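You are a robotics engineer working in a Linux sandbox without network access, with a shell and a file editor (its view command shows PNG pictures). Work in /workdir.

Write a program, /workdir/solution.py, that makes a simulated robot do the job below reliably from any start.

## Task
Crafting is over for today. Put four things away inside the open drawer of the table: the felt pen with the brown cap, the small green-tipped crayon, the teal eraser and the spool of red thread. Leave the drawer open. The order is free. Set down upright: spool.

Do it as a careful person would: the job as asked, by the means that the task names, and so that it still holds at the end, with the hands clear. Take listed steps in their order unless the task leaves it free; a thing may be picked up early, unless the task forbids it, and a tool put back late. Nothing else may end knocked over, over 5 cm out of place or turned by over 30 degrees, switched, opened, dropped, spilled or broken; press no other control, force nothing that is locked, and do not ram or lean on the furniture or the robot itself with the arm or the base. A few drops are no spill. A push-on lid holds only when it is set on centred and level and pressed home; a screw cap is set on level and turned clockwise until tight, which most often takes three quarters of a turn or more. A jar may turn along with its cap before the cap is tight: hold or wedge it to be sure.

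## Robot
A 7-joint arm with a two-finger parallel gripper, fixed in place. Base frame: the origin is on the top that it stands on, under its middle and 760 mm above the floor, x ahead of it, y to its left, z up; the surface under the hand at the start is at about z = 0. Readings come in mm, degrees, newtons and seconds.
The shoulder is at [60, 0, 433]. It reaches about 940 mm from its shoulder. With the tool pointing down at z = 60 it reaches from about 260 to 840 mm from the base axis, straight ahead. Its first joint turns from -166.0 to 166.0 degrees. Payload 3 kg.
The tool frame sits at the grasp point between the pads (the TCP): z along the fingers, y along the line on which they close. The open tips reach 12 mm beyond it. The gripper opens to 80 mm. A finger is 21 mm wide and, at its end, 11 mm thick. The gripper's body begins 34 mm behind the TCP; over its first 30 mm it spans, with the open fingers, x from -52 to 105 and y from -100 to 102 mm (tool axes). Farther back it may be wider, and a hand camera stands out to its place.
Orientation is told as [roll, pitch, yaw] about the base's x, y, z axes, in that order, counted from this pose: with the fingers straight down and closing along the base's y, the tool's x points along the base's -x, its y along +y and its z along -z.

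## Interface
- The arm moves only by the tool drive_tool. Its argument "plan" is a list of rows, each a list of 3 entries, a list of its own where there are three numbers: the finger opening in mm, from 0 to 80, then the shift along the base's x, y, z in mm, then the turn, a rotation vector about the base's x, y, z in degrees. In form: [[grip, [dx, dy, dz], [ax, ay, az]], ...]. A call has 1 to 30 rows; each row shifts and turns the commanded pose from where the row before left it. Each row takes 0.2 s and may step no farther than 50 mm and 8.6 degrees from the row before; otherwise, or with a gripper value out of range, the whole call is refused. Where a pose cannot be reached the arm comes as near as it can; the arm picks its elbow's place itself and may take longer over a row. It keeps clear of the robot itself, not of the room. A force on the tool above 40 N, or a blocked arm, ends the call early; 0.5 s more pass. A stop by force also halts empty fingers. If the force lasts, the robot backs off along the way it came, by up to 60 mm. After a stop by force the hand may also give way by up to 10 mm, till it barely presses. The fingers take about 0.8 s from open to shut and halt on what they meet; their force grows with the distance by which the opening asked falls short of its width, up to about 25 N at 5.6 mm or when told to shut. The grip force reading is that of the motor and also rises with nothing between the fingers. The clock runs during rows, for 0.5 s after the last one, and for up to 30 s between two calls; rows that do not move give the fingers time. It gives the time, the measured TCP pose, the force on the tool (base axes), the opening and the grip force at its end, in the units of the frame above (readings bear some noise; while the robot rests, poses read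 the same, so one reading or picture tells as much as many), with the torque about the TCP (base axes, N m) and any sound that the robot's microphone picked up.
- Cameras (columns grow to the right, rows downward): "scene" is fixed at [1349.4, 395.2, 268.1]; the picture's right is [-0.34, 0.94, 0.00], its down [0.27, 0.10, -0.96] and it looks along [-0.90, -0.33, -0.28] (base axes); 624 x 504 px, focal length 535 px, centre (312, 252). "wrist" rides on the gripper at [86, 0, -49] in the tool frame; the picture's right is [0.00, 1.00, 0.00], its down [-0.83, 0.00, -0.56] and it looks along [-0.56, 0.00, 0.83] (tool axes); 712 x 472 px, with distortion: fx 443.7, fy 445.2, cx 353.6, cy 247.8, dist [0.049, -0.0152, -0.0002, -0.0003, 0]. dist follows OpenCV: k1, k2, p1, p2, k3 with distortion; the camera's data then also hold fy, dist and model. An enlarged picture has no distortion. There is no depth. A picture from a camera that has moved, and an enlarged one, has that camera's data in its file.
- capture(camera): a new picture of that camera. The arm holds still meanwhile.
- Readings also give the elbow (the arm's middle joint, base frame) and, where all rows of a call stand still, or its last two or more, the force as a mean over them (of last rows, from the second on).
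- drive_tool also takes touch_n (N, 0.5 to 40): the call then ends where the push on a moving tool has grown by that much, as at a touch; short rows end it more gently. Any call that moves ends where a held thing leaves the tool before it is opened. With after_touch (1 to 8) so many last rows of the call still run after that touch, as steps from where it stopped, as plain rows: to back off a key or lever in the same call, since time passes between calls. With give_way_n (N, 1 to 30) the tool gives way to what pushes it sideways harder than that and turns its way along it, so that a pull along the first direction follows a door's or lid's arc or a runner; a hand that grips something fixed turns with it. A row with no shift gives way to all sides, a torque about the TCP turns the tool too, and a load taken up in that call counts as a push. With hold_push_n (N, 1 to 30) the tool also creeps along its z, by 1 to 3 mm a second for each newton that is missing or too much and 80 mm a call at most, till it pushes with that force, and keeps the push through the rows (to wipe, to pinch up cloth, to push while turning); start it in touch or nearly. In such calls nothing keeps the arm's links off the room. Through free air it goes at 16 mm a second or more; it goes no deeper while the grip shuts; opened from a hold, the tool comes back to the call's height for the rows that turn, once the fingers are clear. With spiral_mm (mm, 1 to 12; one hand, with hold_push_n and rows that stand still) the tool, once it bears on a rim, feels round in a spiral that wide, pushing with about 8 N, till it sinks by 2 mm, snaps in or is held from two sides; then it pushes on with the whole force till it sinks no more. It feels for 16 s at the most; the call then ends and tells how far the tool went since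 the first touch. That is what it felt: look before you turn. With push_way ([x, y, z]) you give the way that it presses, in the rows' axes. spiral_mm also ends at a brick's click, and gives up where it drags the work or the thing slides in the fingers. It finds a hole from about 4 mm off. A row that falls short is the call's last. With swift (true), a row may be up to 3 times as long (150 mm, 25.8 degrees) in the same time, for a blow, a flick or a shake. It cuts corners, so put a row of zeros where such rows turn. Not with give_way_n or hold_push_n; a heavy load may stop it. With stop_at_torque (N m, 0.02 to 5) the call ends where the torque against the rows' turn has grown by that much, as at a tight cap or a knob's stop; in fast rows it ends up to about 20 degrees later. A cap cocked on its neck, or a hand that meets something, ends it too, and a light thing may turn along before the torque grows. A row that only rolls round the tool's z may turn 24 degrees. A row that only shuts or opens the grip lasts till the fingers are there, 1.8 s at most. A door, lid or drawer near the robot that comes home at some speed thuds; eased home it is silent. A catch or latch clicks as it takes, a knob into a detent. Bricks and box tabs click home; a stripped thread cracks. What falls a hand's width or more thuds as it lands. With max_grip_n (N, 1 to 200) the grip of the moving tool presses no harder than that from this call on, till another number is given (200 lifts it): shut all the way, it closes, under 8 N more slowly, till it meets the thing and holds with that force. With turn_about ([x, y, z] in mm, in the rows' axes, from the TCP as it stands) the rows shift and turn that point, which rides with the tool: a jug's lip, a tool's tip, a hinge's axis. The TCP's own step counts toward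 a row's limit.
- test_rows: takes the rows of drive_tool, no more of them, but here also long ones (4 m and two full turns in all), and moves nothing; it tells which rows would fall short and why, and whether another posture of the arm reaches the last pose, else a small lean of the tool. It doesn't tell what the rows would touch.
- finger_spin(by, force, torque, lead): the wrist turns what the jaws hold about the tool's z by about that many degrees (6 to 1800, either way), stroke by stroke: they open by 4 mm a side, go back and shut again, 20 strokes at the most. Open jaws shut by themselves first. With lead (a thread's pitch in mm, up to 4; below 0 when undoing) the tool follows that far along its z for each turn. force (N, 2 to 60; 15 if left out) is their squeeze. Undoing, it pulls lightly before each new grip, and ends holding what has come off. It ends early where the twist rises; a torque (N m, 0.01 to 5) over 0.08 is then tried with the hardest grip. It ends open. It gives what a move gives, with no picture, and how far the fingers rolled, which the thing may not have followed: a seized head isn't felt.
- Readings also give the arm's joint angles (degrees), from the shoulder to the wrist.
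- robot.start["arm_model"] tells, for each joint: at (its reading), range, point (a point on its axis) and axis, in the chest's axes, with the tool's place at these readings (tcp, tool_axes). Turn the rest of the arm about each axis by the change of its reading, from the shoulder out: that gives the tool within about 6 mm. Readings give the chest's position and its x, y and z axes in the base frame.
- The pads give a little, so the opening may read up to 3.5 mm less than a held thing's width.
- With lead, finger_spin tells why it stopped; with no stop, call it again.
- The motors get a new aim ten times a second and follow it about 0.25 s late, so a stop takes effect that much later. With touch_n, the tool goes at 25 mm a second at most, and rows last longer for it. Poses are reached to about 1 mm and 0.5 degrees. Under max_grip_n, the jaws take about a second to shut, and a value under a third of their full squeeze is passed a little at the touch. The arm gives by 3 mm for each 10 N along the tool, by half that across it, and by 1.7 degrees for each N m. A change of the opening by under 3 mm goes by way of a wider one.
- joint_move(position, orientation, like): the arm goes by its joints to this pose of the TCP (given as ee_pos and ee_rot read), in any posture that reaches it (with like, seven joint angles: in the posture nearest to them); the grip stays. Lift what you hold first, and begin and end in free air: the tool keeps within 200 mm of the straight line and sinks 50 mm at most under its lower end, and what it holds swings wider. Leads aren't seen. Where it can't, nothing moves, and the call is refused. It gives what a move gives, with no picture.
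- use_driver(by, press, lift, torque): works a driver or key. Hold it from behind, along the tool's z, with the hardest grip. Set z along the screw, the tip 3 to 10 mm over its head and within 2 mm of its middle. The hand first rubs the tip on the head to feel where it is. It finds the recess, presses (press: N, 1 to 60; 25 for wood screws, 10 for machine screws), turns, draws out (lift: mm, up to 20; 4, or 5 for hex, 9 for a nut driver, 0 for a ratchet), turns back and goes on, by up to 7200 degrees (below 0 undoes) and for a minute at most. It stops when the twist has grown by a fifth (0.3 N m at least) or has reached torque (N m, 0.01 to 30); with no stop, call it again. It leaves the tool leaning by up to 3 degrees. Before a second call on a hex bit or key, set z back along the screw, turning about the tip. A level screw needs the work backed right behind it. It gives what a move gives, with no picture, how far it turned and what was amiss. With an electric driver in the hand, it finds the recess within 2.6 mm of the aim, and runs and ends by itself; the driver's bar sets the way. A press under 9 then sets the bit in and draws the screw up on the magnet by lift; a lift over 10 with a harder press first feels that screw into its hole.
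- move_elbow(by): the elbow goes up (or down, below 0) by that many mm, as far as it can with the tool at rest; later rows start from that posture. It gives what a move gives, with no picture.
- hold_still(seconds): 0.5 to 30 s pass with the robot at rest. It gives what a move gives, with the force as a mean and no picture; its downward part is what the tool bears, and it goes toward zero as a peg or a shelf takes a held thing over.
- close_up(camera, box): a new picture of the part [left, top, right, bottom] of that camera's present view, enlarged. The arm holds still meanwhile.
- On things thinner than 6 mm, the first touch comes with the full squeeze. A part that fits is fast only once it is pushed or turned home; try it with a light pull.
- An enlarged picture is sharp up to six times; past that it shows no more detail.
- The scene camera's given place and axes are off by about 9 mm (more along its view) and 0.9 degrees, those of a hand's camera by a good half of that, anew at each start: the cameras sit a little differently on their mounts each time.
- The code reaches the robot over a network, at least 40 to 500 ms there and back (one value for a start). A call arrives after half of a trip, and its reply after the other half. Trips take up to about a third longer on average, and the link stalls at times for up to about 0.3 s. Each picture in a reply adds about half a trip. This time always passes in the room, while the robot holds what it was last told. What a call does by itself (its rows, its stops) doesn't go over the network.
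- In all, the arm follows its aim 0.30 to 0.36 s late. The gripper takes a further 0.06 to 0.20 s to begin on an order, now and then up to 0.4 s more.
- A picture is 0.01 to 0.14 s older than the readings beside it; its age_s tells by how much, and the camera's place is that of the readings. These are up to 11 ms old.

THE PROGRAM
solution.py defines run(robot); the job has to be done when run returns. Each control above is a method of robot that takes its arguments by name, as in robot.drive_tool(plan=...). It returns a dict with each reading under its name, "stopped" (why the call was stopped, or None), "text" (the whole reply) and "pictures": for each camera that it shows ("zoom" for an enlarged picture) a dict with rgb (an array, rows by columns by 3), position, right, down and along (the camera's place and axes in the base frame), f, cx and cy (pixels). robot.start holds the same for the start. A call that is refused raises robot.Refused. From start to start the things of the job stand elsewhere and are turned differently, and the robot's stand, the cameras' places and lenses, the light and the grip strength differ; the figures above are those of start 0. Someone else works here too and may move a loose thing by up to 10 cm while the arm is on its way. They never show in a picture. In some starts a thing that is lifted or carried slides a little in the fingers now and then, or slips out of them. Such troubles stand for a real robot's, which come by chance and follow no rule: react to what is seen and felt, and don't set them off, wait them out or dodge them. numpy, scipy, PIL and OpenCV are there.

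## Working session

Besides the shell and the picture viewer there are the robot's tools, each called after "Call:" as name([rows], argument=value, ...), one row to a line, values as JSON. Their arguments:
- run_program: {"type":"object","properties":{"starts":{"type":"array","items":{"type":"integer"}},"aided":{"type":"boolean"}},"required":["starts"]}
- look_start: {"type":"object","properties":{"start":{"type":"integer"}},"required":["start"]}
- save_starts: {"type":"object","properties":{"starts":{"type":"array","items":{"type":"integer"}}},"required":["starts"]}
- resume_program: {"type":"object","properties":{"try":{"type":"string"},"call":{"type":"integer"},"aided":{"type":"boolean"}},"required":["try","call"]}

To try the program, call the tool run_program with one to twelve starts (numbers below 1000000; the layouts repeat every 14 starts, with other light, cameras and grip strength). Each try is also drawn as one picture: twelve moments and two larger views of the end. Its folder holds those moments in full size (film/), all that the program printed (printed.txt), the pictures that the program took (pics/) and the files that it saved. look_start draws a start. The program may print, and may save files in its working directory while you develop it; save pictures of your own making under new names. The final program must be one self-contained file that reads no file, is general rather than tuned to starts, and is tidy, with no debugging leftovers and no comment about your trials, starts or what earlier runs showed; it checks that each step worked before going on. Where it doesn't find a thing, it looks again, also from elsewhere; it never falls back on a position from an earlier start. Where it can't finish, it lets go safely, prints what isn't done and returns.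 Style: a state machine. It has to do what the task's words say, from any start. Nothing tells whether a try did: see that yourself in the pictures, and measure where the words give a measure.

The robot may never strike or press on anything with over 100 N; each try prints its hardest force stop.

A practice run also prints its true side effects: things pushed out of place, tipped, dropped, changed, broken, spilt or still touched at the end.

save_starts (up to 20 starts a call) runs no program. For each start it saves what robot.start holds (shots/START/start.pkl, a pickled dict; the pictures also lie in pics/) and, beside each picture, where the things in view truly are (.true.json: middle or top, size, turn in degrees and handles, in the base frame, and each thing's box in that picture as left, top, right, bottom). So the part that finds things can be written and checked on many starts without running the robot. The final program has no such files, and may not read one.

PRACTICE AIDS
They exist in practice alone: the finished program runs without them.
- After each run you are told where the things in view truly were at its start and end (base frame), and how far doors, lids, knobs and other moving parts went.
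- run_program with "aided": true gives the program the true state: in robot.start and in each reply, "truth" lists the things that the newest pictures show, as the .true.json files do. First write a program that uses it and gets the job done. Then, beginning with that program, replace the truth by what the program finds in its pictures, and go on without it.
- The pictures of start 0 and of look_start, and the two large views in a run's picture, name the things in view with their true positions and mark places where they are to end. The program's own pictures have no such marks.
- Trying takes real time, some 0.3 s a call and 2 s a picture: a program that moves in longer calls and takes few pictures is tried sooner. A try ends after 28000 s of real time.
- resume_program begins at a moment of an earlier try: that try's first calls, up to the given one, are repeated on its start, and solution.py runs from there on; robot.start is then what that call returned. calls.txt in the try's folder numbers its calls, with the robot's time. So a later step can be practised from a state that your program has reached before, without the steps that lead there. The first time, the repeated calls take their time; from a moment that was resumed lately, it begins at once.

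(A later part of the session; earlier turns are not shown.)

Call:
run_program(starts=[0,7,11,13,2,8], aided=true)

```text
start 0: the program ran to its end; ended at 305 s after 142 calls; force stops 0; side effects: none; picture: runs/011_start0/film.png
truly, at the start (base frame, mm): felt pen middle [287.0, -252.0, 21.0], turned -127.0 degrees; table left drawer top [650.0, 200.0, -113.0], turned 180.0 degrees; crayon middle [613.0, 51.0, 4.0], turned -107.0 degrees; eraser middle [464.0, -14.0, 6.0], turned -117.0 degrees; thread spool middle [521.0, 40.0, 22.0], turned 30.0 degrees; card fence middle [349.0, -250.0, 16.0], turned 144.0 degrees; pen cap middle [224.0, -204.0, 22.0], turned -127.0 degrees
truly, at the end (base frame, mm): felt pen middle [632.0, 249.0, -108.0], turned -40.0 degrees; table left drawer top [650.0, 200.0, -113.0], turned 180.0 degrees; crayon middle [716.0, 212.0, -109.0], turned 110.0 degrees; eraser middle [666.0, 208.0, -107.0], turned 110.0 degrees; thread spool middle [582.0, 270.0, -91.0], turned 91.0 degrees; pen cap middle [582.0, 189.0, -107.0], turned -40.0 degrees; crayon middle [539.0, 244.0, -109.0], turned 157.0 degrees; left table drawer middle [650.0, 213.0, -90.0], slid to 310.0 (shut 0.0, open 310.0)
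truly, parts that move: glue gun trigger turns from 0 (shut) to 24 (open) degrees: -0 at the start, -0 to -0 on the way, -0 at the end; wire stand turns from 0 (shut) to 125 (open) degrees: -0 at the start, -0 to -0 on the way, -0 at the end; left table drawer slides from 0 (shut) to 310 (open) mm: 310 at the start, 310 to 310 on the way, 310 at the end; right table drawer slides from 0 (shut) to 310 (open) mm: 0 at the start, 0 to 0 on the way, 0 at the end
All four things are in the drawer.
sur FE:loc app gri car set let ins CR:loc app gri car set let ins ER:loc app gri car set let ins SP:loc app gri car set let SP:loc fin

start 7: the program ran to its end; ended at 378 s after 179 calls; force stops 0; side effects: none; picture: runs/011_start7/film.png
truly, at the start (base frame, mm): felt pen middle [451.0, 96.0, 21.0], turned -82.0 degrees; table left drawer top [389.0, 672.0, -113.0], turned -135.0 degrees; crayon middle [341.0, 308.0, 4.0], turned -159.0 degrees; eraser middle [648.0, 480.0, 6.0], turned -146.0 degrees; thread spool middle [508.0, 402.0, 22.0], turned 83.0 degrees; pen cap middle [374.0, 85.0, 22.0], turned -82.0 degrees
truly, at the end (base frame, mm): felt pen middle [328.0, 679.0, -108.0], turned 5.0 degrees; table left drawer top [389.0, 672.0, -113.0], turned -135.0 degrees; crayon middle [381.0, 664.0, -109.0], turned 145.0 degrees; eraser middle [283.0, 673.0, -107.0], turned 135.0 degrees; thread spool middle [356.0, 648.0, -91.0], turned -17.0 degrees; card fence middle [495.0, 141.0, 16.0], turned -171.0 degrees; pen cap middle [335.0, 601.0, -107.0], turned 5.0 degrees
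truly, parts that move: glue gun trigger turns from 0 (shut) to 24 (open) degrees: -0 at the start, -0 to -0 on the way, -0 at the end; left table drawer slides from 0 (shut) to 310 (open) mm: 310 at the start, 310 to 310 on the way, 310 at the end; right table drawer slides from 0 (shut) to 310 (open) mm: 0 at the start, 0 to 0 on the way, 0 at the end
All four things are in the drawer.
sur FE:loc app gri car set let ins CR:loc app gri car set let ins sea ER:loc app gri ER:loc app gri car set let ins SP:loc app gri car set let SP:loc fin

start 11: the program ran to its end; ended at 434 s after 196 calls; force stops 1, the hardest at 40 N; side effects: none; picture: runs/011_start11/film.png
truly, at the start (base frame, mm): felt pen middle [613.0, 251.0, 21.0], turned 53.0 degrees; table left drawer top [250.0, -200.0, -113.0], turned 0.0 degrees; crayon middle [552.0, 116.0, 4.0], turned -3.0 degrees; eraser middle [334.0, 57.0, 6.0], turned -40.0 degrees; thread spool middle [544.0, 71.0, 22.0], turned 95.0 degrees; card fence middle [550.0, 250.0, 16.0], turned -36.0 degrees; bamboo board middle [566.0, 311.0, 8.0], turned -7.0 degrees; pen cap middle [676.0, 204.0, 22.0], turned 53.0 degrees; art brush middle [133.0, 262.0, 5.0], turned 4.0 degrees; art brush middle [145.0, 292.0, 5.0], turned 1.0 degrees; foam egg middle [335.0, 502.0, 27.0], turned -70.0 degrees
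truly, at the end (base frame, mm): felt pen middle [297.0, -265.0, -108.0], turned -150.0 degrees; table left drawer top [250.0, -200.0, -113.0], turned 0.0 degrees; crayon middle [214.0, -154.0, -109.0], turned 175.0 degrees; eraser middle [304.0, -192.0, -107.0], turned -100.0 degrees; thread spool middle [324.0, -257.0, -91.0], turned -25.0 degrees; left table drawer middle [250.0, -213.0, -90.0], slid to 310.0 (shut 0.0, open 310.0); crayon middle [192.0, -273.0, -109.0], turned 24.0 degrees; crayon middle [362.0, -245.0, -109.0], turned -23.0 degrees; pen cap middle [257.0, -197.0, -107.0], turned -150.0 degrees
truly, parts that move: sharpener crank turns from 0 (shut) to 360 (open) degrees: 0 at the start, 0 to 0 on the way, 0 at the end; left table drawer slides from 0 (shut) to 310 (open) mm: 310 at the start, 310 to 310 on the way, 310 at the end; right table drawer slides from 0 (shut) to 310 (open) mm: 0 at the start, 0 to 0 on the way, 0 at the end; wire stand turns from 0 (shut) to 125 (open) degrees: -0 at the start, -0 to -0 on the way, -0 at the end
The eraser slipped out of the fingers.
All four things are in the drawer.
sur FE:loc app gri car set let ins CR:loc app ER:loc app gri ER:loc app gri car ER:loc app gri car set let ins SP:loc app gri car set let SP:loc CR:loc app CR:loc app gri car set let ins CR:loc fin

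start 13: the program ran to its end; ended at 366 s after 204 calls; force stops 0; side effects: none; picture: runs/011_start13/film.png
truly, at the start (base frame, mm): felt pen middle [310.0, -46.0, 21.0], turned -82.0 degrees; table left drawer top [247.0, 530.0, -113.0], turned -135.0 degrees; crayon middle [301.0, 254.0, 4.0], turned 41.0 degrees; eraser middle [441.0, 509.0, 6.0], turned -51.0 degrees; thread spool middle [325.0, 414.0, 22.0], turned -91.0 degrees; left table drawer middle [238.0, 540.0, -90.0], slid to 310.0 (shut 0.0, open 310.0); crayon middle [137.0, 483.0, -109.0], turned -158.0 degrees; crayon middle [237.0, 622.0, -109.0], turned -111.0 degrees
truly, at the end (base frame, mm): felt pen middle [310.0, -46.0, 21.0], turned -82.0 degrees; table left drawer top [247.0, 530.0, -113.0], turned -135.0 degrees; crayon middle [174.0, 574.0, -109.0], turned 135.0 degrees; eraser middle [283.0, 582.0, -107.0], turned 155.0 degrees; thread spool middle [147.0, 533.0, -91.0], turned 179.0 degrees; left table drawer middle [238.0, 540.0, -90.0], slid to 310.0 (shut 0.0, open 310.0); crayon middle [137.0, 483.0, -109.0], turned -158.0 degrees; crayon middle [237.0, 622.0, -109.0], turned -111.0 degrees
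truly, parts that move: left table drawer slides from 0 (shut) to 310 (open) mm: 310 at the start, 310 to 310 on the way, 310 at the end; glue gun trigger turns from 0 (shut) to 24 (open) degrees: -0 at the start, -0 to -0 on the way, -0 at the end; wire stand turns from 0 (shut) to 125 (open) degrees: -0 at the start, -0 to -0 on the way, -0 at the end
Not put away: felt pen
sur sea sea sea sea CR:loc app gri CR:loc app gri car set let ins ER:loc app gri car set let ins SP:loc app gri car set let SP:loc fin

start 2: the program ran to its end; ended at 350 s after 150 calls; force stops 0; side effects: none; picture: runs/011_start2/film.png
truly, at the start (base frame, mm): felt pen middle [25.0, -380.0, 21.0], turned -172.0 degrees; table left drawer top [601.0, -318.0, -113.0], turned 135.0 degrees; crayon middle [301.0, -414.0, 4.0], turned -56.0 degrees; eraser middle [332.0, -302.0, 6.0], turned 179.0 degrees; thread spool middle [374.0, -366.0, 22.0], turned 115.0 degrees; crayon middle [554.0, -208.0, -109.0], turned 112.0 degrees; left table drawer middle [610.0, -309.0, -90.0], slid to 310.0 (shut 0.0, open 310.0)
truly, at the end (base frame, mm): felt pen middle [625.0, -271.0, -108.0], turned -85.0 degrees; table left drawer top [601.0, -318.0, -113.0], turned 135.0 degrees; crayon middle [652.0, -367.0, -109.0], turned -115.0 degrees; eraser middle [624.0, -326.0, -107.0], turned 65.0 degrees; thread spool middle [604.0, -219.0, -91.0], turned 40.0 degrees; pen cap middle [547.0, -279.0, -107.0], turned -85.0 degrees; crayon middle [554.0, -208.0, -109.0], turned 112.0 degrees; left table drawer middle [610.0, -309.0, -90.0], slid to 310.0 (shut 0.0, open 310.0)
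truly, parts that move: left table drawer slides from 0 (shut) to 310 (open) mm: 310 at the start, 310 to 310 on the way, 310 at the end; glue gun trigger turns from 0 (shut) to 24 (open) degrees: -0 at the start, -0 to -0 on the way, -0 at the end
All four things are in the drawer.
sur FE:loc app gri car set let ins CR:loc app ER:loc app gri car set let ins SP:loc app gri car set let SP:loc CR:loc app gri car set let ins fin

start 8: the program ran to its end; ended at 447 s after 234 calls; force stops 0; side effects: none; picture: runs/011_start8/film.png
truly, at the start (base frame, mm): felt pen middle [337.0, -251.0, 21.0], turned -127.0 degrees; table left drawer top [700.0, 200.0, -113.0], turned 180.0 degrees; crayon middle [653.0, -79.0, 4.0], turned -62.0 degrees; eraser middle [781.0, 7.0, 6.0], turned 164.0 degrees; thread spool middle [690.0, 78.0, 22.0], turned 43.0 degrees; crayon middle [588.0, 245.0, -109.0], turned 157.0 degrees; left table drawer middle [700.0, 213.0, -90.0], slid to 310.0 (shut 0.0, open 310.0)
truly, at the end (base frame, mm): felt pen middle [690.0, 249.0, -108.0], turned -40.0 degrees; table left drawer top [700.0, 200.0, -113.0], turned 180.0 degrees; crayon middle [652.0, 270.0, -109.0], turned -100.0 degrees; eraser middle [781.0, 7.0, 6.0], turned 164.0 degrees; thread spool middle [729.0, 209.0, -91.0], turned -43.0 degrees; crayon middle [588.0, 245.0, -109.0], turned 157.0 degrees; pen cap middle [640.0, 189.0, -107.0], turned -40.0 degrees; left table drawer middle [700.0, 213.0, -90.0], slid to 310.0 (shut 0.0, open 310.0); card fence middle [400.0, -250.0, 16.0], turned 144.0 degrees
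truly, parts that move: left table drawer slides from 0 (shut) to 310 (open) mm: 310 at the start, 310 to 310 on the way, 310 at the end; glue gun trigger turns from 0 (shut) to 24 (open) degrees: -0 at the start, -0 to -0 on the way, -0 at the end; wire stand turns from 0 (shut) to 125 (open) degrees: -0 at the start, -0 to -0 on the way, -0 at the end
Not put away: eraser
sur FE:loc app gri car set let ins CR:loc app CR:loc app gri car set let ins ER:loc sea sea sea sea SP:loc app gri car set let SP:loc fin
```

```bash
cd /workdir; ls; wc -l src/*; cat build.sh tr.sh; cat src/10_head.py src/20_arm.py
```

```text
V0.pkl
__pycache__
build.sh
calib0.py
core.py
data.py
dbg.py
det.pkl
evaldet.py
evaldrawer.py
evalplan.py
geo.py
mont.py
mounts.pkl
pics
probe_head.py
runs
shots
showdet.py
solution.py
src
start0
tr.sh
viz
  174 src/10_head.py
   70 src/20_arm.py
  146 src/30_camera.py
  295 src/40_things.py
  116 src/50_drawer.py
  230 src/60_plan.py
  344 src/70_job.py
   40 src/collect.py
   51 src/tail.py
 1466 total
#!/bin/bash
cd /workdir; cat src/[0-9][0-9]_*.py > core.py
if [ "$1" = dev ]; then cat core.py src/tail.py $2 > solution.py; fi
if [ "$1" = final ]; then cp core.py solution.py; fi
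python3 -m py_compile core.py
#!/bin/bash
# compact trace: tr.sh run [from] [n]
grep -v "^choose\|^   pic" runs/$1/trace.txt | awk '!/^   drive/ || /TOUCH|stopped|thud|click/' | sed -e 's/  */ /g' -e 's/ j \[.*//' -e 's/cpu [0-9.]* //' -e 's/stopped in row//' | cut -c1-190 | tail -n +${2:-1} | head -n ${3:-200}
"""Put the felt pen, the green crayon, the eraser and the spool away in the open drawer.

The hand camera surveys the table, calibrates itself on what it sees and finds the drawer
and the things by fitting their shapes. A state machine then moves one thing at a time,
looks after every step, and ends with a look into the drawer.

Lengths are in mm and angles in degrees. A hand pose is [x, y, z, yaw, tilt x, tilt y].
"""
import itertools
from dataclasses import dataclass, field, replace
from enum import Enum, auto
from functools import cached_property

import cv2
import numpy as np
from scipy.optimize import least_squares
from scipy.spatial.transform import Rotation

# The robot
TOOL_DOWN = np.diag([-1.0, 1.0, -1.0])
SHOULDER = np.array([60.0, 0.0, 433.0])
UPPER_ARM, FOREARM, FOREARM_KINK = 326.6, 392.8, 12.1
WRIST_BACK, WRIST_ASIDE = 207.0, 88.0
STRETCH = (210.0, 712.0)
ROLL = (-108.0, 198.0)
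FINGER_TIP = 12.0
CAMERA_AT = np.array([86.0, 0.0, -49.0])
CAMERA_AXES = np.array([[0.0, -0.827, -0.562], [1.0, 0.0, 0.0], [0.0, -0.562, 0.827]])

# The furniture
DRAWER_FLOOR, DRAWER_RIM, PANEL_TOP = -113.0, -40.0, -30.0
DRAWER_HALF, WALL, PANEL, ROUNDING = 195.0, 10.0, 19.0, 2.0

# The way of working
LOOKING_HEIGHT = 125.0      # the hand travels and looks from no lower than this
CARRYING_HEIGHT = 60.0      # of a carried thing's underside, over the table
TIP_GAP = 1.2               # between the finger tips and the surface while they shut
GRIP_PLAY = 18.0            # by which the fingers are wider than the thing on the way to it
RELEASE_PLAY = 10.0         # by which they open to let go
SURE = 0.25                 # the sureness from which a thing counts as seen
MOST_TRIES, MOST_SEARCHES, MOST_STEPS = 10, 3, 300

UP = np.array([0.0, 0.0, 1.0])


# ---------------------------------------------------------------- geometry

def heading(angle):
    """Level unit vector(s) at this angle from the base's x."""
    a = np.radians(angle)
    return np.stack([np.cos(a), np.sin(a), np.zeros_like(a)], -1)


def bearing(vector):
    vector = np.asarray(vector)
    return np.degrees(np.arctan2(vector[..., 1], vector[..., 0]))


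def azimuth(point):
    return bearing(np.asarray(point)[..., :2] - SHOULDER[:2])


def wrapped(angle, low=-180.0):
    return (angle - low) % 360.0 + low


def length(vectors):
    return np.linalg.norm(vectors, axis=-1)


def shortfall(value, ample):
    """0 from an ample value on, 1 at none."""
    return np.maximum(1 - value / ample, 0) ** 2


def turn(rotation_vector):
    return Rotation.from_rotvec(np.asarray(rotation_vector, float), degrees=True).as_matrix()


def grid(*axes):
    """All combinations of the values, one in each row."""
    return np.stack(np.meshgrid(*axes, indexing="ij"), -1).reshape(-1, len(axes)).astype(float)


def span(low, high, step):
    return np.linspace(low, high, int(np.ceil((high - low) / step)) + 1)


def attitude(pose):
    """The tool's axes, as columns, for one pose or many."""
    pose = np.asarray(pose, float)
    tilt = np.concatenate([pose[..., 4:6], np.zeros_like(pose[..., :1])], -1)
    return turn(tilt) @ turn(pose[..., 3:4] * UP) @ TOOL_DOWN


def pose_of(position, axes):
    """The pose(s) with this position and these tool axes, the yaw wound as the wrist has it."""
    pivot = np.cross(-UP, axes[..., 2])
    sine = np.maximum(length(pivot), 1e-9)
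    tilt = pivot * (np.degrees(np.arctan2(sine, -axes[..., 2, 2])) / sine)[..., None]
    yaw = bearing(-(turn(-tilt) @ axes)[..., 0])
    yaw = azimuth(position) + wrapped(yaw - azimuth(position), sum(ROLL) / 2 - 180)
    return np.concatenate([position, yaw[..., None], tilt[..., :2]], -1)


def pitched(yaw, pitch):
    """Tool axes; a positive pitch lifts the camera's side."""
    return turn(np.multiply.outer(yaw, UP)) @ turn(np.multiply.outer(pitch, [0, 1, 0])) @ TOOL_DOWN


def raised(pose, by):
    return pose + np.array([0, 0, by, 0, 0, 0])


def withdrawn(pose, by):
    """The pose, moved back along the fingers."""
    return pose - np.append(by * attitude(pose)[:, 2], np.zeros(3))


def at_least(pose, height):
    return raised(pose, max(height - pose[2], 0))


def wrist_of(pose, axes):
    """Where the forearm meets the wrist."""
    along = axes[..., 2]
    hub = pose[..., :3] - WRIST_BACK * along
    inward = SHOULDER - hub
    inward = inward - along * np.sum(inward * along, -1, keepdims=True)
    return hub + WRIST_ASIDE * inward / length(inward)[..., None]


def strain(pose, axes):
    """A cost that grows near the limits of the arm's joints and is infinite beyond them."""
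    arm = wrist_of(pose, axes) - SHOULDER
    stretch, roll = length(arm), pose[..., 3] - azimuth(pose)
    at_wrist = np.arccos(np.clip((stretch ** 2 + FOREARM ** 2 - UPPER_ARM ** 2) / (2 * stretch * FOREARM), -1, 1))
    lean = np.arcsin(np.sum(axes[..., 2] * heading(azimuth(pose)), -1))
    bend = 90 - FOREARM_KINK + np.degrees(np.arcsin(arm[..., 2] / stretch) - at_wrist + lean)
    within = ((stretch > STRETCH[0]) & (stretch < STRETCH[1]) & (roll > ROLL[0]) & (roll < ROLL[1])
              & (np.abs(azimuth(pose)) < 125))
    cost = (shortfall(STRETCH[1] - stretch, 25) + shortfall(stretch - STRETCH[0], 50) + shortfall(bend, 25) / 2
            + shortfall(np.minimum(roll - ROLL[0], ROLL[1] - roll), 25))
    return np.where(within, cost, np.inf)


def brought_in_reach(poses):
    """The poses, shifted towards or away from the robot as far as the arm needs it."""
    poses = np.array(poses, float)
    arm = wrist_of(poses, attitude(poses)) - SHOULDER
    near, far = (np.sqrt(np.maximum(limit ** 2 - arm[..., 2] ** 2, 0)) for limit in STRETCH)
    out = heading(azimuth(poses))
    now = np.sum(arm * out, -1)
    poses[..., :3] += out * (np.clip(now, near, far) - now)[..., None]
    return poses


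def straight(a, b, step, turn_step=7.0):
    """Poses along the line from a (left out) to b."""
    count = max(length(b[:3] - a[:3]) / step, (abs(b[3] - a[3]) + length(b[4:] - a[4:])) / turn_step)
    return np.linspace(a, b, int(count) + 2)[1:]


def swept(a, b, step, turn_step=7.0):
    """Poses from a (left out) to b on a curve round the robot."""
    ends = np.array([a, b])
    angle, radius = azimuth(ends), length(ends[:, :2] - SHOULDER[:2])
    way = length(np.array([np.radians(np.ptp(angle)) * radius.max(), np.ptp(radius), b[2] - a[2]]))
    count = max(way / step, (abs(b[3] - a[3]) + length(b[4:] - a[4:])) / turn_step)
    poses = np.linspace(a, b, int(count) + 2)
    poses[:, :2] = (SHOULDER + heading(np.linspace(*angle, len(poses)))
                    * np.linspace(*radius, len(poses))[:, None])[:, :2]
    poses[:-1] = brought_in_reach(poses[:-1])
    return poses[1:]


# ---------------------------------------------------------------- the arm

class Arm:
    """Moves the hand along poses and keeps the newest readings."""

    def __init__(self, robot):
        self.robot = robot
        self.reading = robot.start
        self.grip = float(np.clip(self.width, 0, 80))

    @property
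    def pose(self):
        axes = Rotation.from_euler("xyz", self.reading["ee_rot"], degrees=True).as_matrix()
        return pose_of(np.array(self.reading["ee_pos"], float), axes @ TOOL_DOWN)

    @property
    def width(self):
        return float(self.reading["gripper_width"])

    @property
    def twisted(self):
        return abs(self.reading["joint angles"][2]) > 30

    def plan(self, path):
        """The rows that lead from the first pose through the others."""
        axes = attitude(path)
        turns = Rotation.from_matrix(axes[1:] @ axes[:-1].swapaxes(1, 2)).as_rotvec(degrees=True)
        return [[self.grip, s.tolist(), t.tolist()] for s, t in zip(np.diff(path[:, :3], axis=0), turns)]

    def follow(self, poses, grip=None, touch=None):
        """Goes through the poses. False if the arm was stopped or fell short."""
        if grip is not None:
            self.grip = float(np.clip(grip, 0, 80))
        path = [self.pose]
        for pose in poses:
            path.extend(straight(path[-1], pose, 49.0, 8.4))
        options = {} if touch is None else {"touch_n": touch}
        for first in range(0, len(path) - 1, 30):
            part = np.array(path[first:first + 31])
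            self.reading = self.robot.drive_tool(plan=self.plan(part), **options)
            if self.reading["stopped"] or length(self.pose[:3] - part[-1, :3]) > 8:
                return False
        return True

    def go(self, pose, step, grip=None, touch=None):
        """Goes straight to the pose in rows of this length."""
        return self.follow(straight(self.pose, pose, step), grip, touch)

    def set_grip(self, opening):
        self.follow([self.pose], grip=opening)

    def swing(self, pose):
        """Goes by the joints to the pose, with the elbow up and the arm untwisted."""
        like = np.array(self.robot.start["joint angles"], float)
        like[[0, 2, 4, 6]] = azimuth(pose), 0, 0, azimuth(pose) - pose[3]
        angles = Rotation.from_matrix(attitude(pose) @ TOOL_DOWN).as_euler("xyz", degrees=True)
        try:
            self.reading = self.robot.joint_move(position=pose[:3].tolist(), orientation=angles.tolist(),
                                                 like=like.tolist())
        except self.robot.Refused:
            return False
        return not self.reading["stopped"]

    def can_follow(self, poses):
        """Asks the robot whether it reaches all of the poses."""
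        path = np.vstack([self.pose, poses])
        chosen = np.unique(np.linspace(0, len(path) - 1, 31).round().astype(int))
        return not self.robot.test_rows(plan=self.plan(path[chosen])).get("would fall short")
```

```bash
cd /workdir; cat src/30_camera.py src/40_things.py
```

```text
# ---------------------------------------------------------------- the hand camera

def finger_corners(opening, side):
    """The outline of one finger in tool axes: the corners of its end and of its root."""
    end = grid([-10.5, 10.5], [0, 11], [FINGER_TIP, -8])
    root = grid([-10.5, 10.5], [10, 27], [-34])
    return (np.vstack([end, root]) + [0, opening / 2, 0]) * [1, side, 1]


def shades_of(rgb):
    """log(R/G), log(B/G) and log brightness of each pixel."""
    logs = np.log(rgb.astype(np.float32) + 12)
    return np.dstack([logs[..., 0] - logs[..., 1], logs[..., 2] - logs[..., 1], logs.mean(2)])


class View:
    """One picture of the hand camera, freed of distortion."""

    def __init__(self, picture, opening, camera):
        self.camera = camera
        self.told_place = np.array(picture["position"], float)
        self.told_axes = np.column_stack([picture[key] for key in ("right", "down", "along")])
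        self.focal = np.array([picture["f"], picture.get("fy", picture["f"])], float)
        self.middle = np.array([picture["cx"], picture["cy"]], float)
        self.size = np.array(picture["rgb"].shape[1::-1])
        lens = np.diag([*self.focal, 1.0])
        lens[:2, 2] = self.middle
        distortion = np.array(picture.get("dist", np.zeros(5)), float)
        maps = cv2.initUndistortRectifyMap(lens, distortion, None, lens, tuple(self.size), cv2.CV_32FC1)
        self.rgb = cv2.remap(np.ascontiguousarray(picture["rgb"]), *maps, cv2.INTER_CUBIC,
                             borderMode=cv2.BORDER_REPLICATE)
        self.framed = (maps[0] >= 0) & (maps[0] <= self.size[0] - 1) & (maps[1] >= 0) & (maps[1] <= self.size[1] - 1)
        self.opening = opening
        self.settle()

    def settle(self):
        """Takes over the camera's present calibration and masks the fingers."""
        self.place = self.told_place + self.told_axes @ self.camera.mount[:3]
        self.axes = self.told_axes @ turn(self.camera.mount[3:])
        fingers = np.zeros(self.framed.shape, np.uint8)
        tool = self.told_axes @ CAMERA_AXES.T
        for side in (-1, 1):
            corners = self.told_place + (finger_corners(self.opening, side) - CAMERA_AT) @ tool.T
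            cv2.fillConvexPoly(fingers, cv2.convexHull(self.pixels(corners).astype(np.int32)), 1)
        slack = 15 if self.camera.calibrated else 61
        self.clear = self.framed & (cv2.dilate(fingers, np.ones((slack, slack), np.uint8)) == 0)

    @cached_property
    def edges(self):
        """From 0 to 1, how sharply the colour changes at each pixel."""
        shades = shades_of(cv2.GaussianBlur(self.rgb, (0, 0), 0.9)) * np.float32([2.5, 2.5, 1])
        slopes = np.dstack([cv2.Sobel(shades, -1, *order, scale=0.125) for order in ((1, 0), (0, 1))])
        return np.tanh(length(slopes) / 0.14)

    def pixels(self, points):
        seen = (np.asarray(points, float) - self.place) @ self.axes
        return np.clip(seen[..., :2] / np.maximum(seen[..., 2:], 1.0), -9, 9) * self.focal + self.middle

    def rays(self, pixels):
        flat = (np.asarray(pixels, float) - self.middle) / self.focal
        return np.concatenate([flat, np.ones_like(flat[..., :1])], -1) @ self.axes.T

    def on_level(self, pixels, height):
        """Where the pixels' rays meet the level plane at this height."""
        rays = self.rays(pixels)
        return self.place + rays * ((height - self.place[2]) / np.minimum(rays[..., 2], -0.05))[..., None]

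    def scale(self, point):
        """The size of a pixel at this point."""
        return (point - self.place) @ self.axes[:, 2] / self.focal[0]

    def sample(self, layer, points):
        """The layer's values at the points, and whether each of them is in clear view."""
        at = self.pixels(points).astype(np.float32)
        shape = at.shape[:-1]
        at = at.reshape(-1, shape[-1], 2)
        values = cv2.remap(layer, at, None, cv2.INTER_LINEAR, borderMode=cv2.BORDER_REPLICATE)
        clear = cv2.remap(self.clear.view(np.uint8), at, None, cv2.INTER_NEAREST)
        return values.reshape(shape + layer.shape[2:]), clear.reshape(shape) > 0


class Camera:
    """Takes views, and works out from them how the camera really sits on the hand."""

    MOUNT_DOUBT = np.array([3.0, 3.0, 3.0, 0.35, 0.35, 0.35])

    def __init__(self):
        self.mount = np.zeros(6)
        self.calibrated = False
        self.views, self.marks, self.pairs = [], [], []

    def learn_from(self, view):
        """Keeps the view for the calibration and pairs its marks with those of earlier views."""
        grey = cv2.cvtColor(view.rgb, cv2.COLOR_RGB2GRAY)
        finder = cv2.SIFT_create(900, contrastThreshold=0.008, enable_precise_upscale=True)
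        points, looks = finder.detectAndCompute(grey, view.clear.view(np.uint8))
        if len(points) < 2:
            points, looks = [], np.zeros((0, 128), np.float32)
        flat = (np.array([p.pt for p in points]).reshape(-1, 2) - view.middle) / view.focal
        rays = np.column_stack([flat, np.ones(len(flat))])
        for other, (other_rays, other_looks) in enumerate(self.marks):
            if len(rays) and len(other_rays):
                self.pairs += [(len(self.views), other, *rays[best.queryIdx], *other_rays[best.trainIdx])
                               for best, second in cv2.BFMatcher().knnMatch(looks, other_looks, k=2)
                               if best.distance < 0.75 * second.distance]
        self.views.append(view)
        self.marks.append((rays, looks))

    def calibrate(self):
        """Finds the mount at which the rays of paired marks meet, those on the table at z = 0."""
        places = np.array([view.told_place for view in self.views])
        axes = np.array([view.told_axes for view in self.views])

        def meeting(mount, pairs):
            ends = []
            for index, rays in ((pairs[:, 0].astype(int), pairs[:, 2:5]), (pairs[:, 1].astype(int), pairs[:, 5:])):
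                ways = np.einsum("nij,nj->ni", axes[index] @ turn(mount[3:]), rays)
                ends += [places[index] + axes[index] @ mount[:3], ways / length(ways)[:, None]]
            a, way_a, b, way_b = ends
            normal = np.cross(way_a, way_b)
            sine = length(normal) + 1e-9
            far_a, far_b = (np.sum(np.cross(b - a, way) * normal, 1) / sine ** 2 for way in (way_b, way_a))
            pixel = np.hypot(far_a, far_b) / self.views[0].focal[0]
            height = (a[:, 2] + far_a * way_a[:, 2] + b[:, 2] + far_b * way_b[:, 2]) / 2
            sound = (np.minimum(far_a, far_b) > 110) & (sine > 0.08) & (height > DRAWER_FLOOR - 30)
            return np.sum((b - a) * normal, 1) / sine / pixel, height, sine / pixel, sound

        pairs = np.array(self.pairs).reshape(-1, 8)
        mount = self.mount
        for limit in (12, 4, 2, 1.5):
            miss, height, _, sound = meeting(mount, pairs)
            good = sound & (np.abs(miss) < limit)
            if good.sum() < 30:
                return
            kept, on_table = pairs[good], (np.abs(height[good]) < 2.0) & (limit < 3)

            def errors(trial):
                miss, height, sharpness, _ = meeting(trial, kept)
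                return np.concatenate([miss, 0.5 * (height * sharpness)[on_table], 0.5 * trial / self.MOUNT_DOUBT])

            mount = least_squares(errors, mount, loss="soft_l1", f_scale=0.4, x_scale=self.MOUNT_DOUBT).x
        self.mount, self.calibrated = mount, True
        for view in self.views:
            view.settle()


# ---------------------------------------------------------------- the things and how they look

@dataclass(frozen=True)
class Colour:
    """A colour, told by log(R/G), log(B/G) and log brightness."""
    weights: tuple      # their mix that sets the colour off from its surroundings
    usual: float        # by how much it usually does
    faint: float        # by how much at least
    tint: tuple         # range of the green-to-magenta tint, which no lamp changes
    warmth: tuple       # range of log(R/B)
    trust: float = 1.0

    def fits(self, shades):
        tint, warmth = shades[..., 0] + 0.8 * shades[..., 1], shades[..., 0] - shades[..., 1]
        return ((tint > self.tint[0]) & (tint < self.tint[1])
                & (warmth > self.warmth[0]) & (warmth < self.warmth[1]))


GREEN = Colour((-1.0, -0.8, 0.0), 0.35, 0.16, (-2.0, -0.11), (-0.30, 0.42))
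TEAL = Colour((-1.0, 0.0, 0.0), 0.50, 0.16, (-3.0, -0.14), (-3.0, -0.17))
RED = Colour((1.0, 0.8, 0.0), 0.70, 0.25, (0.38, 3.0), (0.45, 3.0))
BROWN = Colour((1.0, 0.8, -0.1), 0.28, 0.12, (0.11, 0.46), (0.03, 0.62))
BLUE = Colour((-1.0, 0.6, 0.0), 0.16, 0.07, (-0.20, 0.03), (-0.50, 0.10))
WHITE = Colour((-0.5, 0.7, 1.0), 0.40, 0.25, (-0.15, 0.20), (-0.30, 0.40), trust=0.3)


def rod(start, end, radius, end_radius=None):
    """Corner points of a cylinder or cone along x."""
    ring = heading(np.arange(0, 360, 22.5))[:, [2, 0, 1]]
    return np.vstack([ring * radius + [start, 0, 0], ring * (end_radius or radius) + [end, 0, 0]])


def block(start, end, width, height):
    return grid([start, end], [-width / 2, width / 2], [-height / 2, height / 2])


@dataclass(frozen=True, eq=False)
class Kind:
    """What a thing is: coloured parts in a row along x; the first is the one to search for."""
    name: str
    parts: tuple
    size: tuple
    postures: tuple     # turns from lying flat in which it rests
    patch: tuple        # range of the area that its first part shows
    tips: float = TIP_GAP   # height of the finger tips when they grip it in its first posture

    @property
    def corners(self):
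        return np.vstack([points for _, points in self.parts])


FLAT, ON_EDGE, ON_END = (0, 0, 0), (90, 0, 0), (0, -90, 0)
PEN = Kind("felt pen", ((BROWN, rod(43, 85.5, 5.4)), (BLUE, np.vstack([rod(-83, -71, 1.2, 4.2), rod(0, 43, 4.6)]))),
           (171, 10, 10), (FLAT,), (110, 900))
CRAYON = Kind("crayon", ((GREEN, rod(29, 46, 3.8, 1.7)), (WHITE, rod(-41, 29, 4.1)), (GREEN, rod(-46, -41, 3.8))),
              (92, 8, 8), (FLAT,), (12, 300))
ERASER = Kind("eraser", ((TEAL, block(-30, 8.5, 22.5, 12.4)), (WHITE, block(8.5, 31, 22, 12))),
              (62, 22, 12), (FLAT, ON_EDGE), (250, 2000))
SPOOL = Kind("spool", ((RED, rod(-18, 18, 12.7)), (WHITE, rod(18, 21.5, 14)), (WHITE, rod(-21.5, -18, 14))),
             (43, 28, 28), (ON_END, FLAT), (20, 1700), tips=17.0)
KINDS = (PEN, CRAYON, ERASER, SPOOL)


@dataclass(frozen=True, eq=False)
class Thing:
    """A thing at a place; sureness tells from 0 to 1 how well the pictures bear it out."""
    kind: Kind
    centre: np.ndarray
    axes: np.ndarray
    sureness: float = 0.0

    def placed(self, points):
        return self.centre + points @ self.axes.T

    def moved(self, shift, rotation=(0, 0, 0)):
        return replace(self, centre=self.centre + shift, axes=cv2.Rodrigues(np.radians(rotation))[0] @ self.axes)

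    def seen_from(self, pose):
        """The thing in the axes of the tool at this pose."""
        return replace(self, centre=(self.centre - pose[:3]) @ attitude(pose), axes=attitude(pose).T @ self.axes)

    def carried_to(self, pose):
        """The thing, given in tool axes, with the tool at this pose."""
        return replace(self, centre=pose[:3] + attitude(pose) @ self.centre, axes=attitude(pose) @ self.axes)

    @property
    def bottom(self):
        return self.placed(self.kind.corners)[:, 2].min()

    @property
    def top(self):
        return self.placed(self.kind.corners)[:, 2].max()

    @property
    def upright(self):
        return abs(self.axes[2, 0]) > 0.75

    @property
    def toppled(self):
        return self.kind is SPOOL and not self.upright

    def resting_on(self, level):
        return self.moved((level - self.bottom) * UP)


class Cutout:
    """The part of a view round some guesses of a thing, with the evidence for each of its colours."""

    PIXELS = 22000

    def __init__(self, view, guesses, margin=12.0):
        self.view, self.kind = view, guesses[0].kind
        corners = np.vstack([guess.placed(self.kind.corners) for guess in guesses])
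        outline = np.clip(view.pixels(corners), -20, view.size + 20)
        scale = max(view.scale(guesses[0].centre), 0.05)
        middle, size, angle = cv2.minAreaRect(outline.astype(np.float32))
        size = np.array(size) + 2 * margin / scale
        zoom = np.sqrt(self.PIXELS / size.prod())
        self.warp = cv2.getRotationMatrix2D(middle, angle, zoom)
        self.warp[:, 2] += size * zoom / 2 - middle
        size = tuple((size * zoom).astype(int))
        self.pixel = scale / zoom
        smooth = cv2.GaussianBlur(view.rgb, (0, 0), max(0.5 / zoom, 0.5))
        self.shades = shades_of(cv2.warpAffine(smooth, self.warp, size))
        self.clear = cv2.warpAffine(view.clear.view(np.uint8), self.warp, size, flags=cv2.INTER_NEAREST) > 0
        window = np.ones((int((1.7 * self.kind.size[1] + 6) / self.pixel) | 1,) * 2, np.uint8)
        self.contrast = {}
        for colour in {colour for colour, _ in self.kind.parts}:
            layer = self.shades @ np.float32(colour.weights)
            layer[~self.clear] = np.percentile(layer[self.clear], 30) if self.clear.any() else 0
            ground = cv2.morphologyEx(cv2.medianBlur(layer, 5), cv2.MORPH_OPEN, window)
            self.contrast[colour] = layer - ground
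        self.weigh({colour: colour.usual for colour in self.contrast})

    def weigh(self, levels):
        self.levels = levels
        self.gains = np.array([(colour.trust * (self.evidence(colour) - 0.5) * self.clear).ravel()
                               for colour, _ in self.kind.parts])

    def evidence(self, colour):
        return np.clip(self.contrast[colour] / self.levels[colour], 0, 1)

    def adapt(self, thing):
        """Measures by how much each colour stands out here."""
        drawn, levels = self.draw(thing), {}
        for colour, contrast in self.contrast.items():
            inside = contrast[self.own(drawn, colour) & self.clear]
            levels[colour] = max(np.percentile(inside, 75), colour.faint) if len(inside) else colour.usual
        self.weigh(levels)

    def draw(self, thing):
        """The number of the part that each pixel would show."""
        drawn = np.zeros(self.clear.shape, np.uint8)
        eye = (self.view.place - thing.centre) @ thing.axes[:, 0]
        parts = [(number, points) for number, (_, points) in enumerate(self.kind.parts, 1)]
        for number, points in sorted(parts, key=lambda p: -max(p[1][0, 0] - eye, eye - p[1][-1, 0])):
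            at = self.view.pixels(thing.placed(points)) @ self.warp[:, :2].T + self.warp[:, 2]
            cv2.fillConvexPoly(drawn, cv2.convexHull((at * 16).astype(np.int32)), number, shift=4)
        return drawn

    def part_scores(self, thing):
        drawn = self.draw(thing).ravel()
        covered = np.flatnonzero(drawn)
        parts = drawn[covered] - 1
        return np.bincount(parts, self.gains[parts, covered], len(self.kind.parts))

    def score(self, thing):
        return self.part_scores(thing).sum()

    def sureness(self, thing):
        """How well the worst of the parts in view fills its place and no more, in its own hue."""
        drawn = self.draw(thing)
        blur = 1.0 + 2.0 * self.view.scale(thing.centre)
        marks, whites_fit = [], True
        for number, (colour, _) in enumerate(self.kind.parts, 1):
            inside = (drawn == number) & self.clear
            if inside.sum() * self.pixel ** 2 < 12:
                continue
            evidence = self.evidence(colour)
            hue = colour.fits(np.median(self.shades[inside & (evidence >= np.median(evidence[inside]))], axis=0))
            if colour is WHITE:
                whites_fit &= hue or inside.sum() * self.pixel ** 2 < 150
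                continue
            around = self.clear & (self.distance(inside) < blur + 5) & (self.distance(self.own(drawn, colour)) > blur)
            spill = np.percentile(evidence[around], 80) if around.any() else 0.0
            marks.append((evidence[inside].mean() - spill) * hue)
        return min(marks, default=0.0) * (1.0 if whites_fit else 0.3)

    def own(self, drawn, colour):
        return np.isin(drawn, [number for number, part in enumerate(self.kind.parts, 1) if part[0] is colour])

    def distance(self, mask):
        return cv2.distanceTransform((~mask).view(np.uint8), cv2.DIST_L2, 3) * self.pixel


def fitted(thing, views, moves, rounds=(3.0, 1.0)):
    """The thing, moved by multiples of the given (shift, rotation) steps till it matches the views."""
    moves = [(np.array(shift, float), np.array(rotation, float)) for shift, rotation in moves]
    for size in rounds:
        cutouts = [Cutout(view, [thing]) for view in views]
        for cutout in cutouts:
            cutout.adapt(thing)
        best = sum(cutout.score(thing) for cutout in cutouts)
        for step in (size, size / 2, size / 4):
            for _ in range(5):
                before = best
                for (shift, rotation), sign in itertools.product(moves, (step, -step)):
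                    trial = thing.moved(shift * sign, rotation * sign)
                    score = sum(cutout.score(trial) for cutout in cutouts)
                    if score > best:
                        thing, best = trial, score
                if best == before:
                    break
    return replace(thing, sureness=float(np.mean([cutout.sureness(thing) for cutout in cutouts])))


def surest(things):
    return max(things, key=lambda thing: thing.sureness, default=None)


def level_moves(thing):
    """Steps of about 1 mm that leave the thing on its support."""
    still = np.zeros(3)
    if thing.upright:
        return [(heading(0), still), (heading(90), still)]
    along = heading(bearing(thing.axes[:, 0]))
    across, half = np.cross(UP, along), thing.kind.size[0] / 2
    swing = UP * np.degrees(1 / half)
    return [(along, still), (across, still), (across / 2, swing / 2), (across / 2, -swing / 2)]


def tracked(thing, view):
    """The thing as the view shows it, if it is still about where it was."""
    return fitted(thing, [view], level_moves(thing))


def share_in_view(thing, view):
    ends = np.outer(np.linspace(-0.5, 0.5, 11), [thing.kind.size[0], 0, 0])
    return view.sample(view.rgb, thing.placed(ends))[1].mean()


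def sightings(kind, view, supports):
    """Everything in the view that looks like the kind; supports(view, pixel) tells what it may lie on."""
    colour, points = kind.parts[0]
    patches = colour.fits(shades_of(cv2.GaussianBlur(view.rgb, (0, 0), 0.8))) & view.clear
    _, _, stats, middles = cv2.connectedComponentsWithStats(patches.view(np.uint8))
    found = []
    for area, pixel in zip(stats[1:, cv2.CC_STAT_AREA], middles[1:]):
        for level, posture in itertools.product(supports(view, pixel) if area >= 4 else [], kind.postures):
            rest = turn(posture)
            anchor = view.on_level(pixel, level - (kind.corners @ rest.T)[:, 2].min())
            if not kind.patch[0] < area * view.scale(anchor) ** 2 < kind.patch[1]:
                continue
            angles = [0.0] if posture == ON_END else np.linspace(0, 360, int(kind.size[0] * 0.6), endpoint=False)
            guesses = [Thing(kind, anchor - axes[:, 0] * points[:, 0].mean(), axes)
                       for axes in turn(np.outer(angles, UP)) @ rest]
            cutout = Cutout(view, guesses)
            scores = np.array([cutout.part_scores(guess) for guess in guesses])
            coloured = [own is not WHITE for own, _ in kind.parts]
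            tries = [guesses[n] for n in {scores.sum(1).argmax(), scores[:, coloured].sum(1).argmax()}]
            rough = surest(fitted(guess, [view], level_moves(guess), rounds=(4.0,)) for guess in tries)
            if rough.sureness > 0.05:
                found.append(fitted(rough, [view], level_moves(rough), rounds=(1.5,)))
    return sorted((thing for thing in found if thing.sureness > 0.12 and share_in_view(thing, view) == 1),
                  key=lambda thing: -thing.sureness)


def crossing(things, views):
    """Where the lines of sight to the things meet, and by how much they miss each other."""
    ways = [(thing.centre - view.place) / length(thing.centre - view.place) for thing, view in zip(things, views)]
    across = np.array([np.eye(3) - np.outer(way, way) for way in ways])
    places = np.array([view.place for view in views])
    point = np.linalg.lstsq(across.sum(0), np.einsum("nij,nj->i", across, places), rcond=None)[0]
    return point, length(np.einsum("nij,nj->ni", across, point - places)).sum()


def agreed(seen):
    """The things, with their heights, on which two views from well apart agree; seen lists (thing, view)."""
    def apart(pair):
        a, b = ((thing.centre - view.place) / length(thing.centre - view.place) for thing, view in pair)
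        return np.degrees(np.arccos(min(a @ b, 1.0)))

    found = []
    for pair in sorted(itertools.combinations(seen, 2), key=apart, reverse=True):
        (a, b), views = zip(*pair)
        if views[0] is views[1] or apart(pair) < 19 or abs(a.axes[:, 0] @ b.axes[:, 0]) < 0.97:
            continue
        centre, miss = crossing((a, b), views)
        known = any(length(thing.centre - centre) < 15 and abs(thing.axes[2] @ a.axes[2]) > 0.9 for thing in found)
        if miss < 7 and length(centre - a.centre) < 60 and not known:
            centre, _ = crossing([tracked(replace(a, centre=centre), view) for view in views], views)
            found.append(fitted(replace(a, centre=centre), views, level_moves(a), rounds=(1.0,)))
    return found
```

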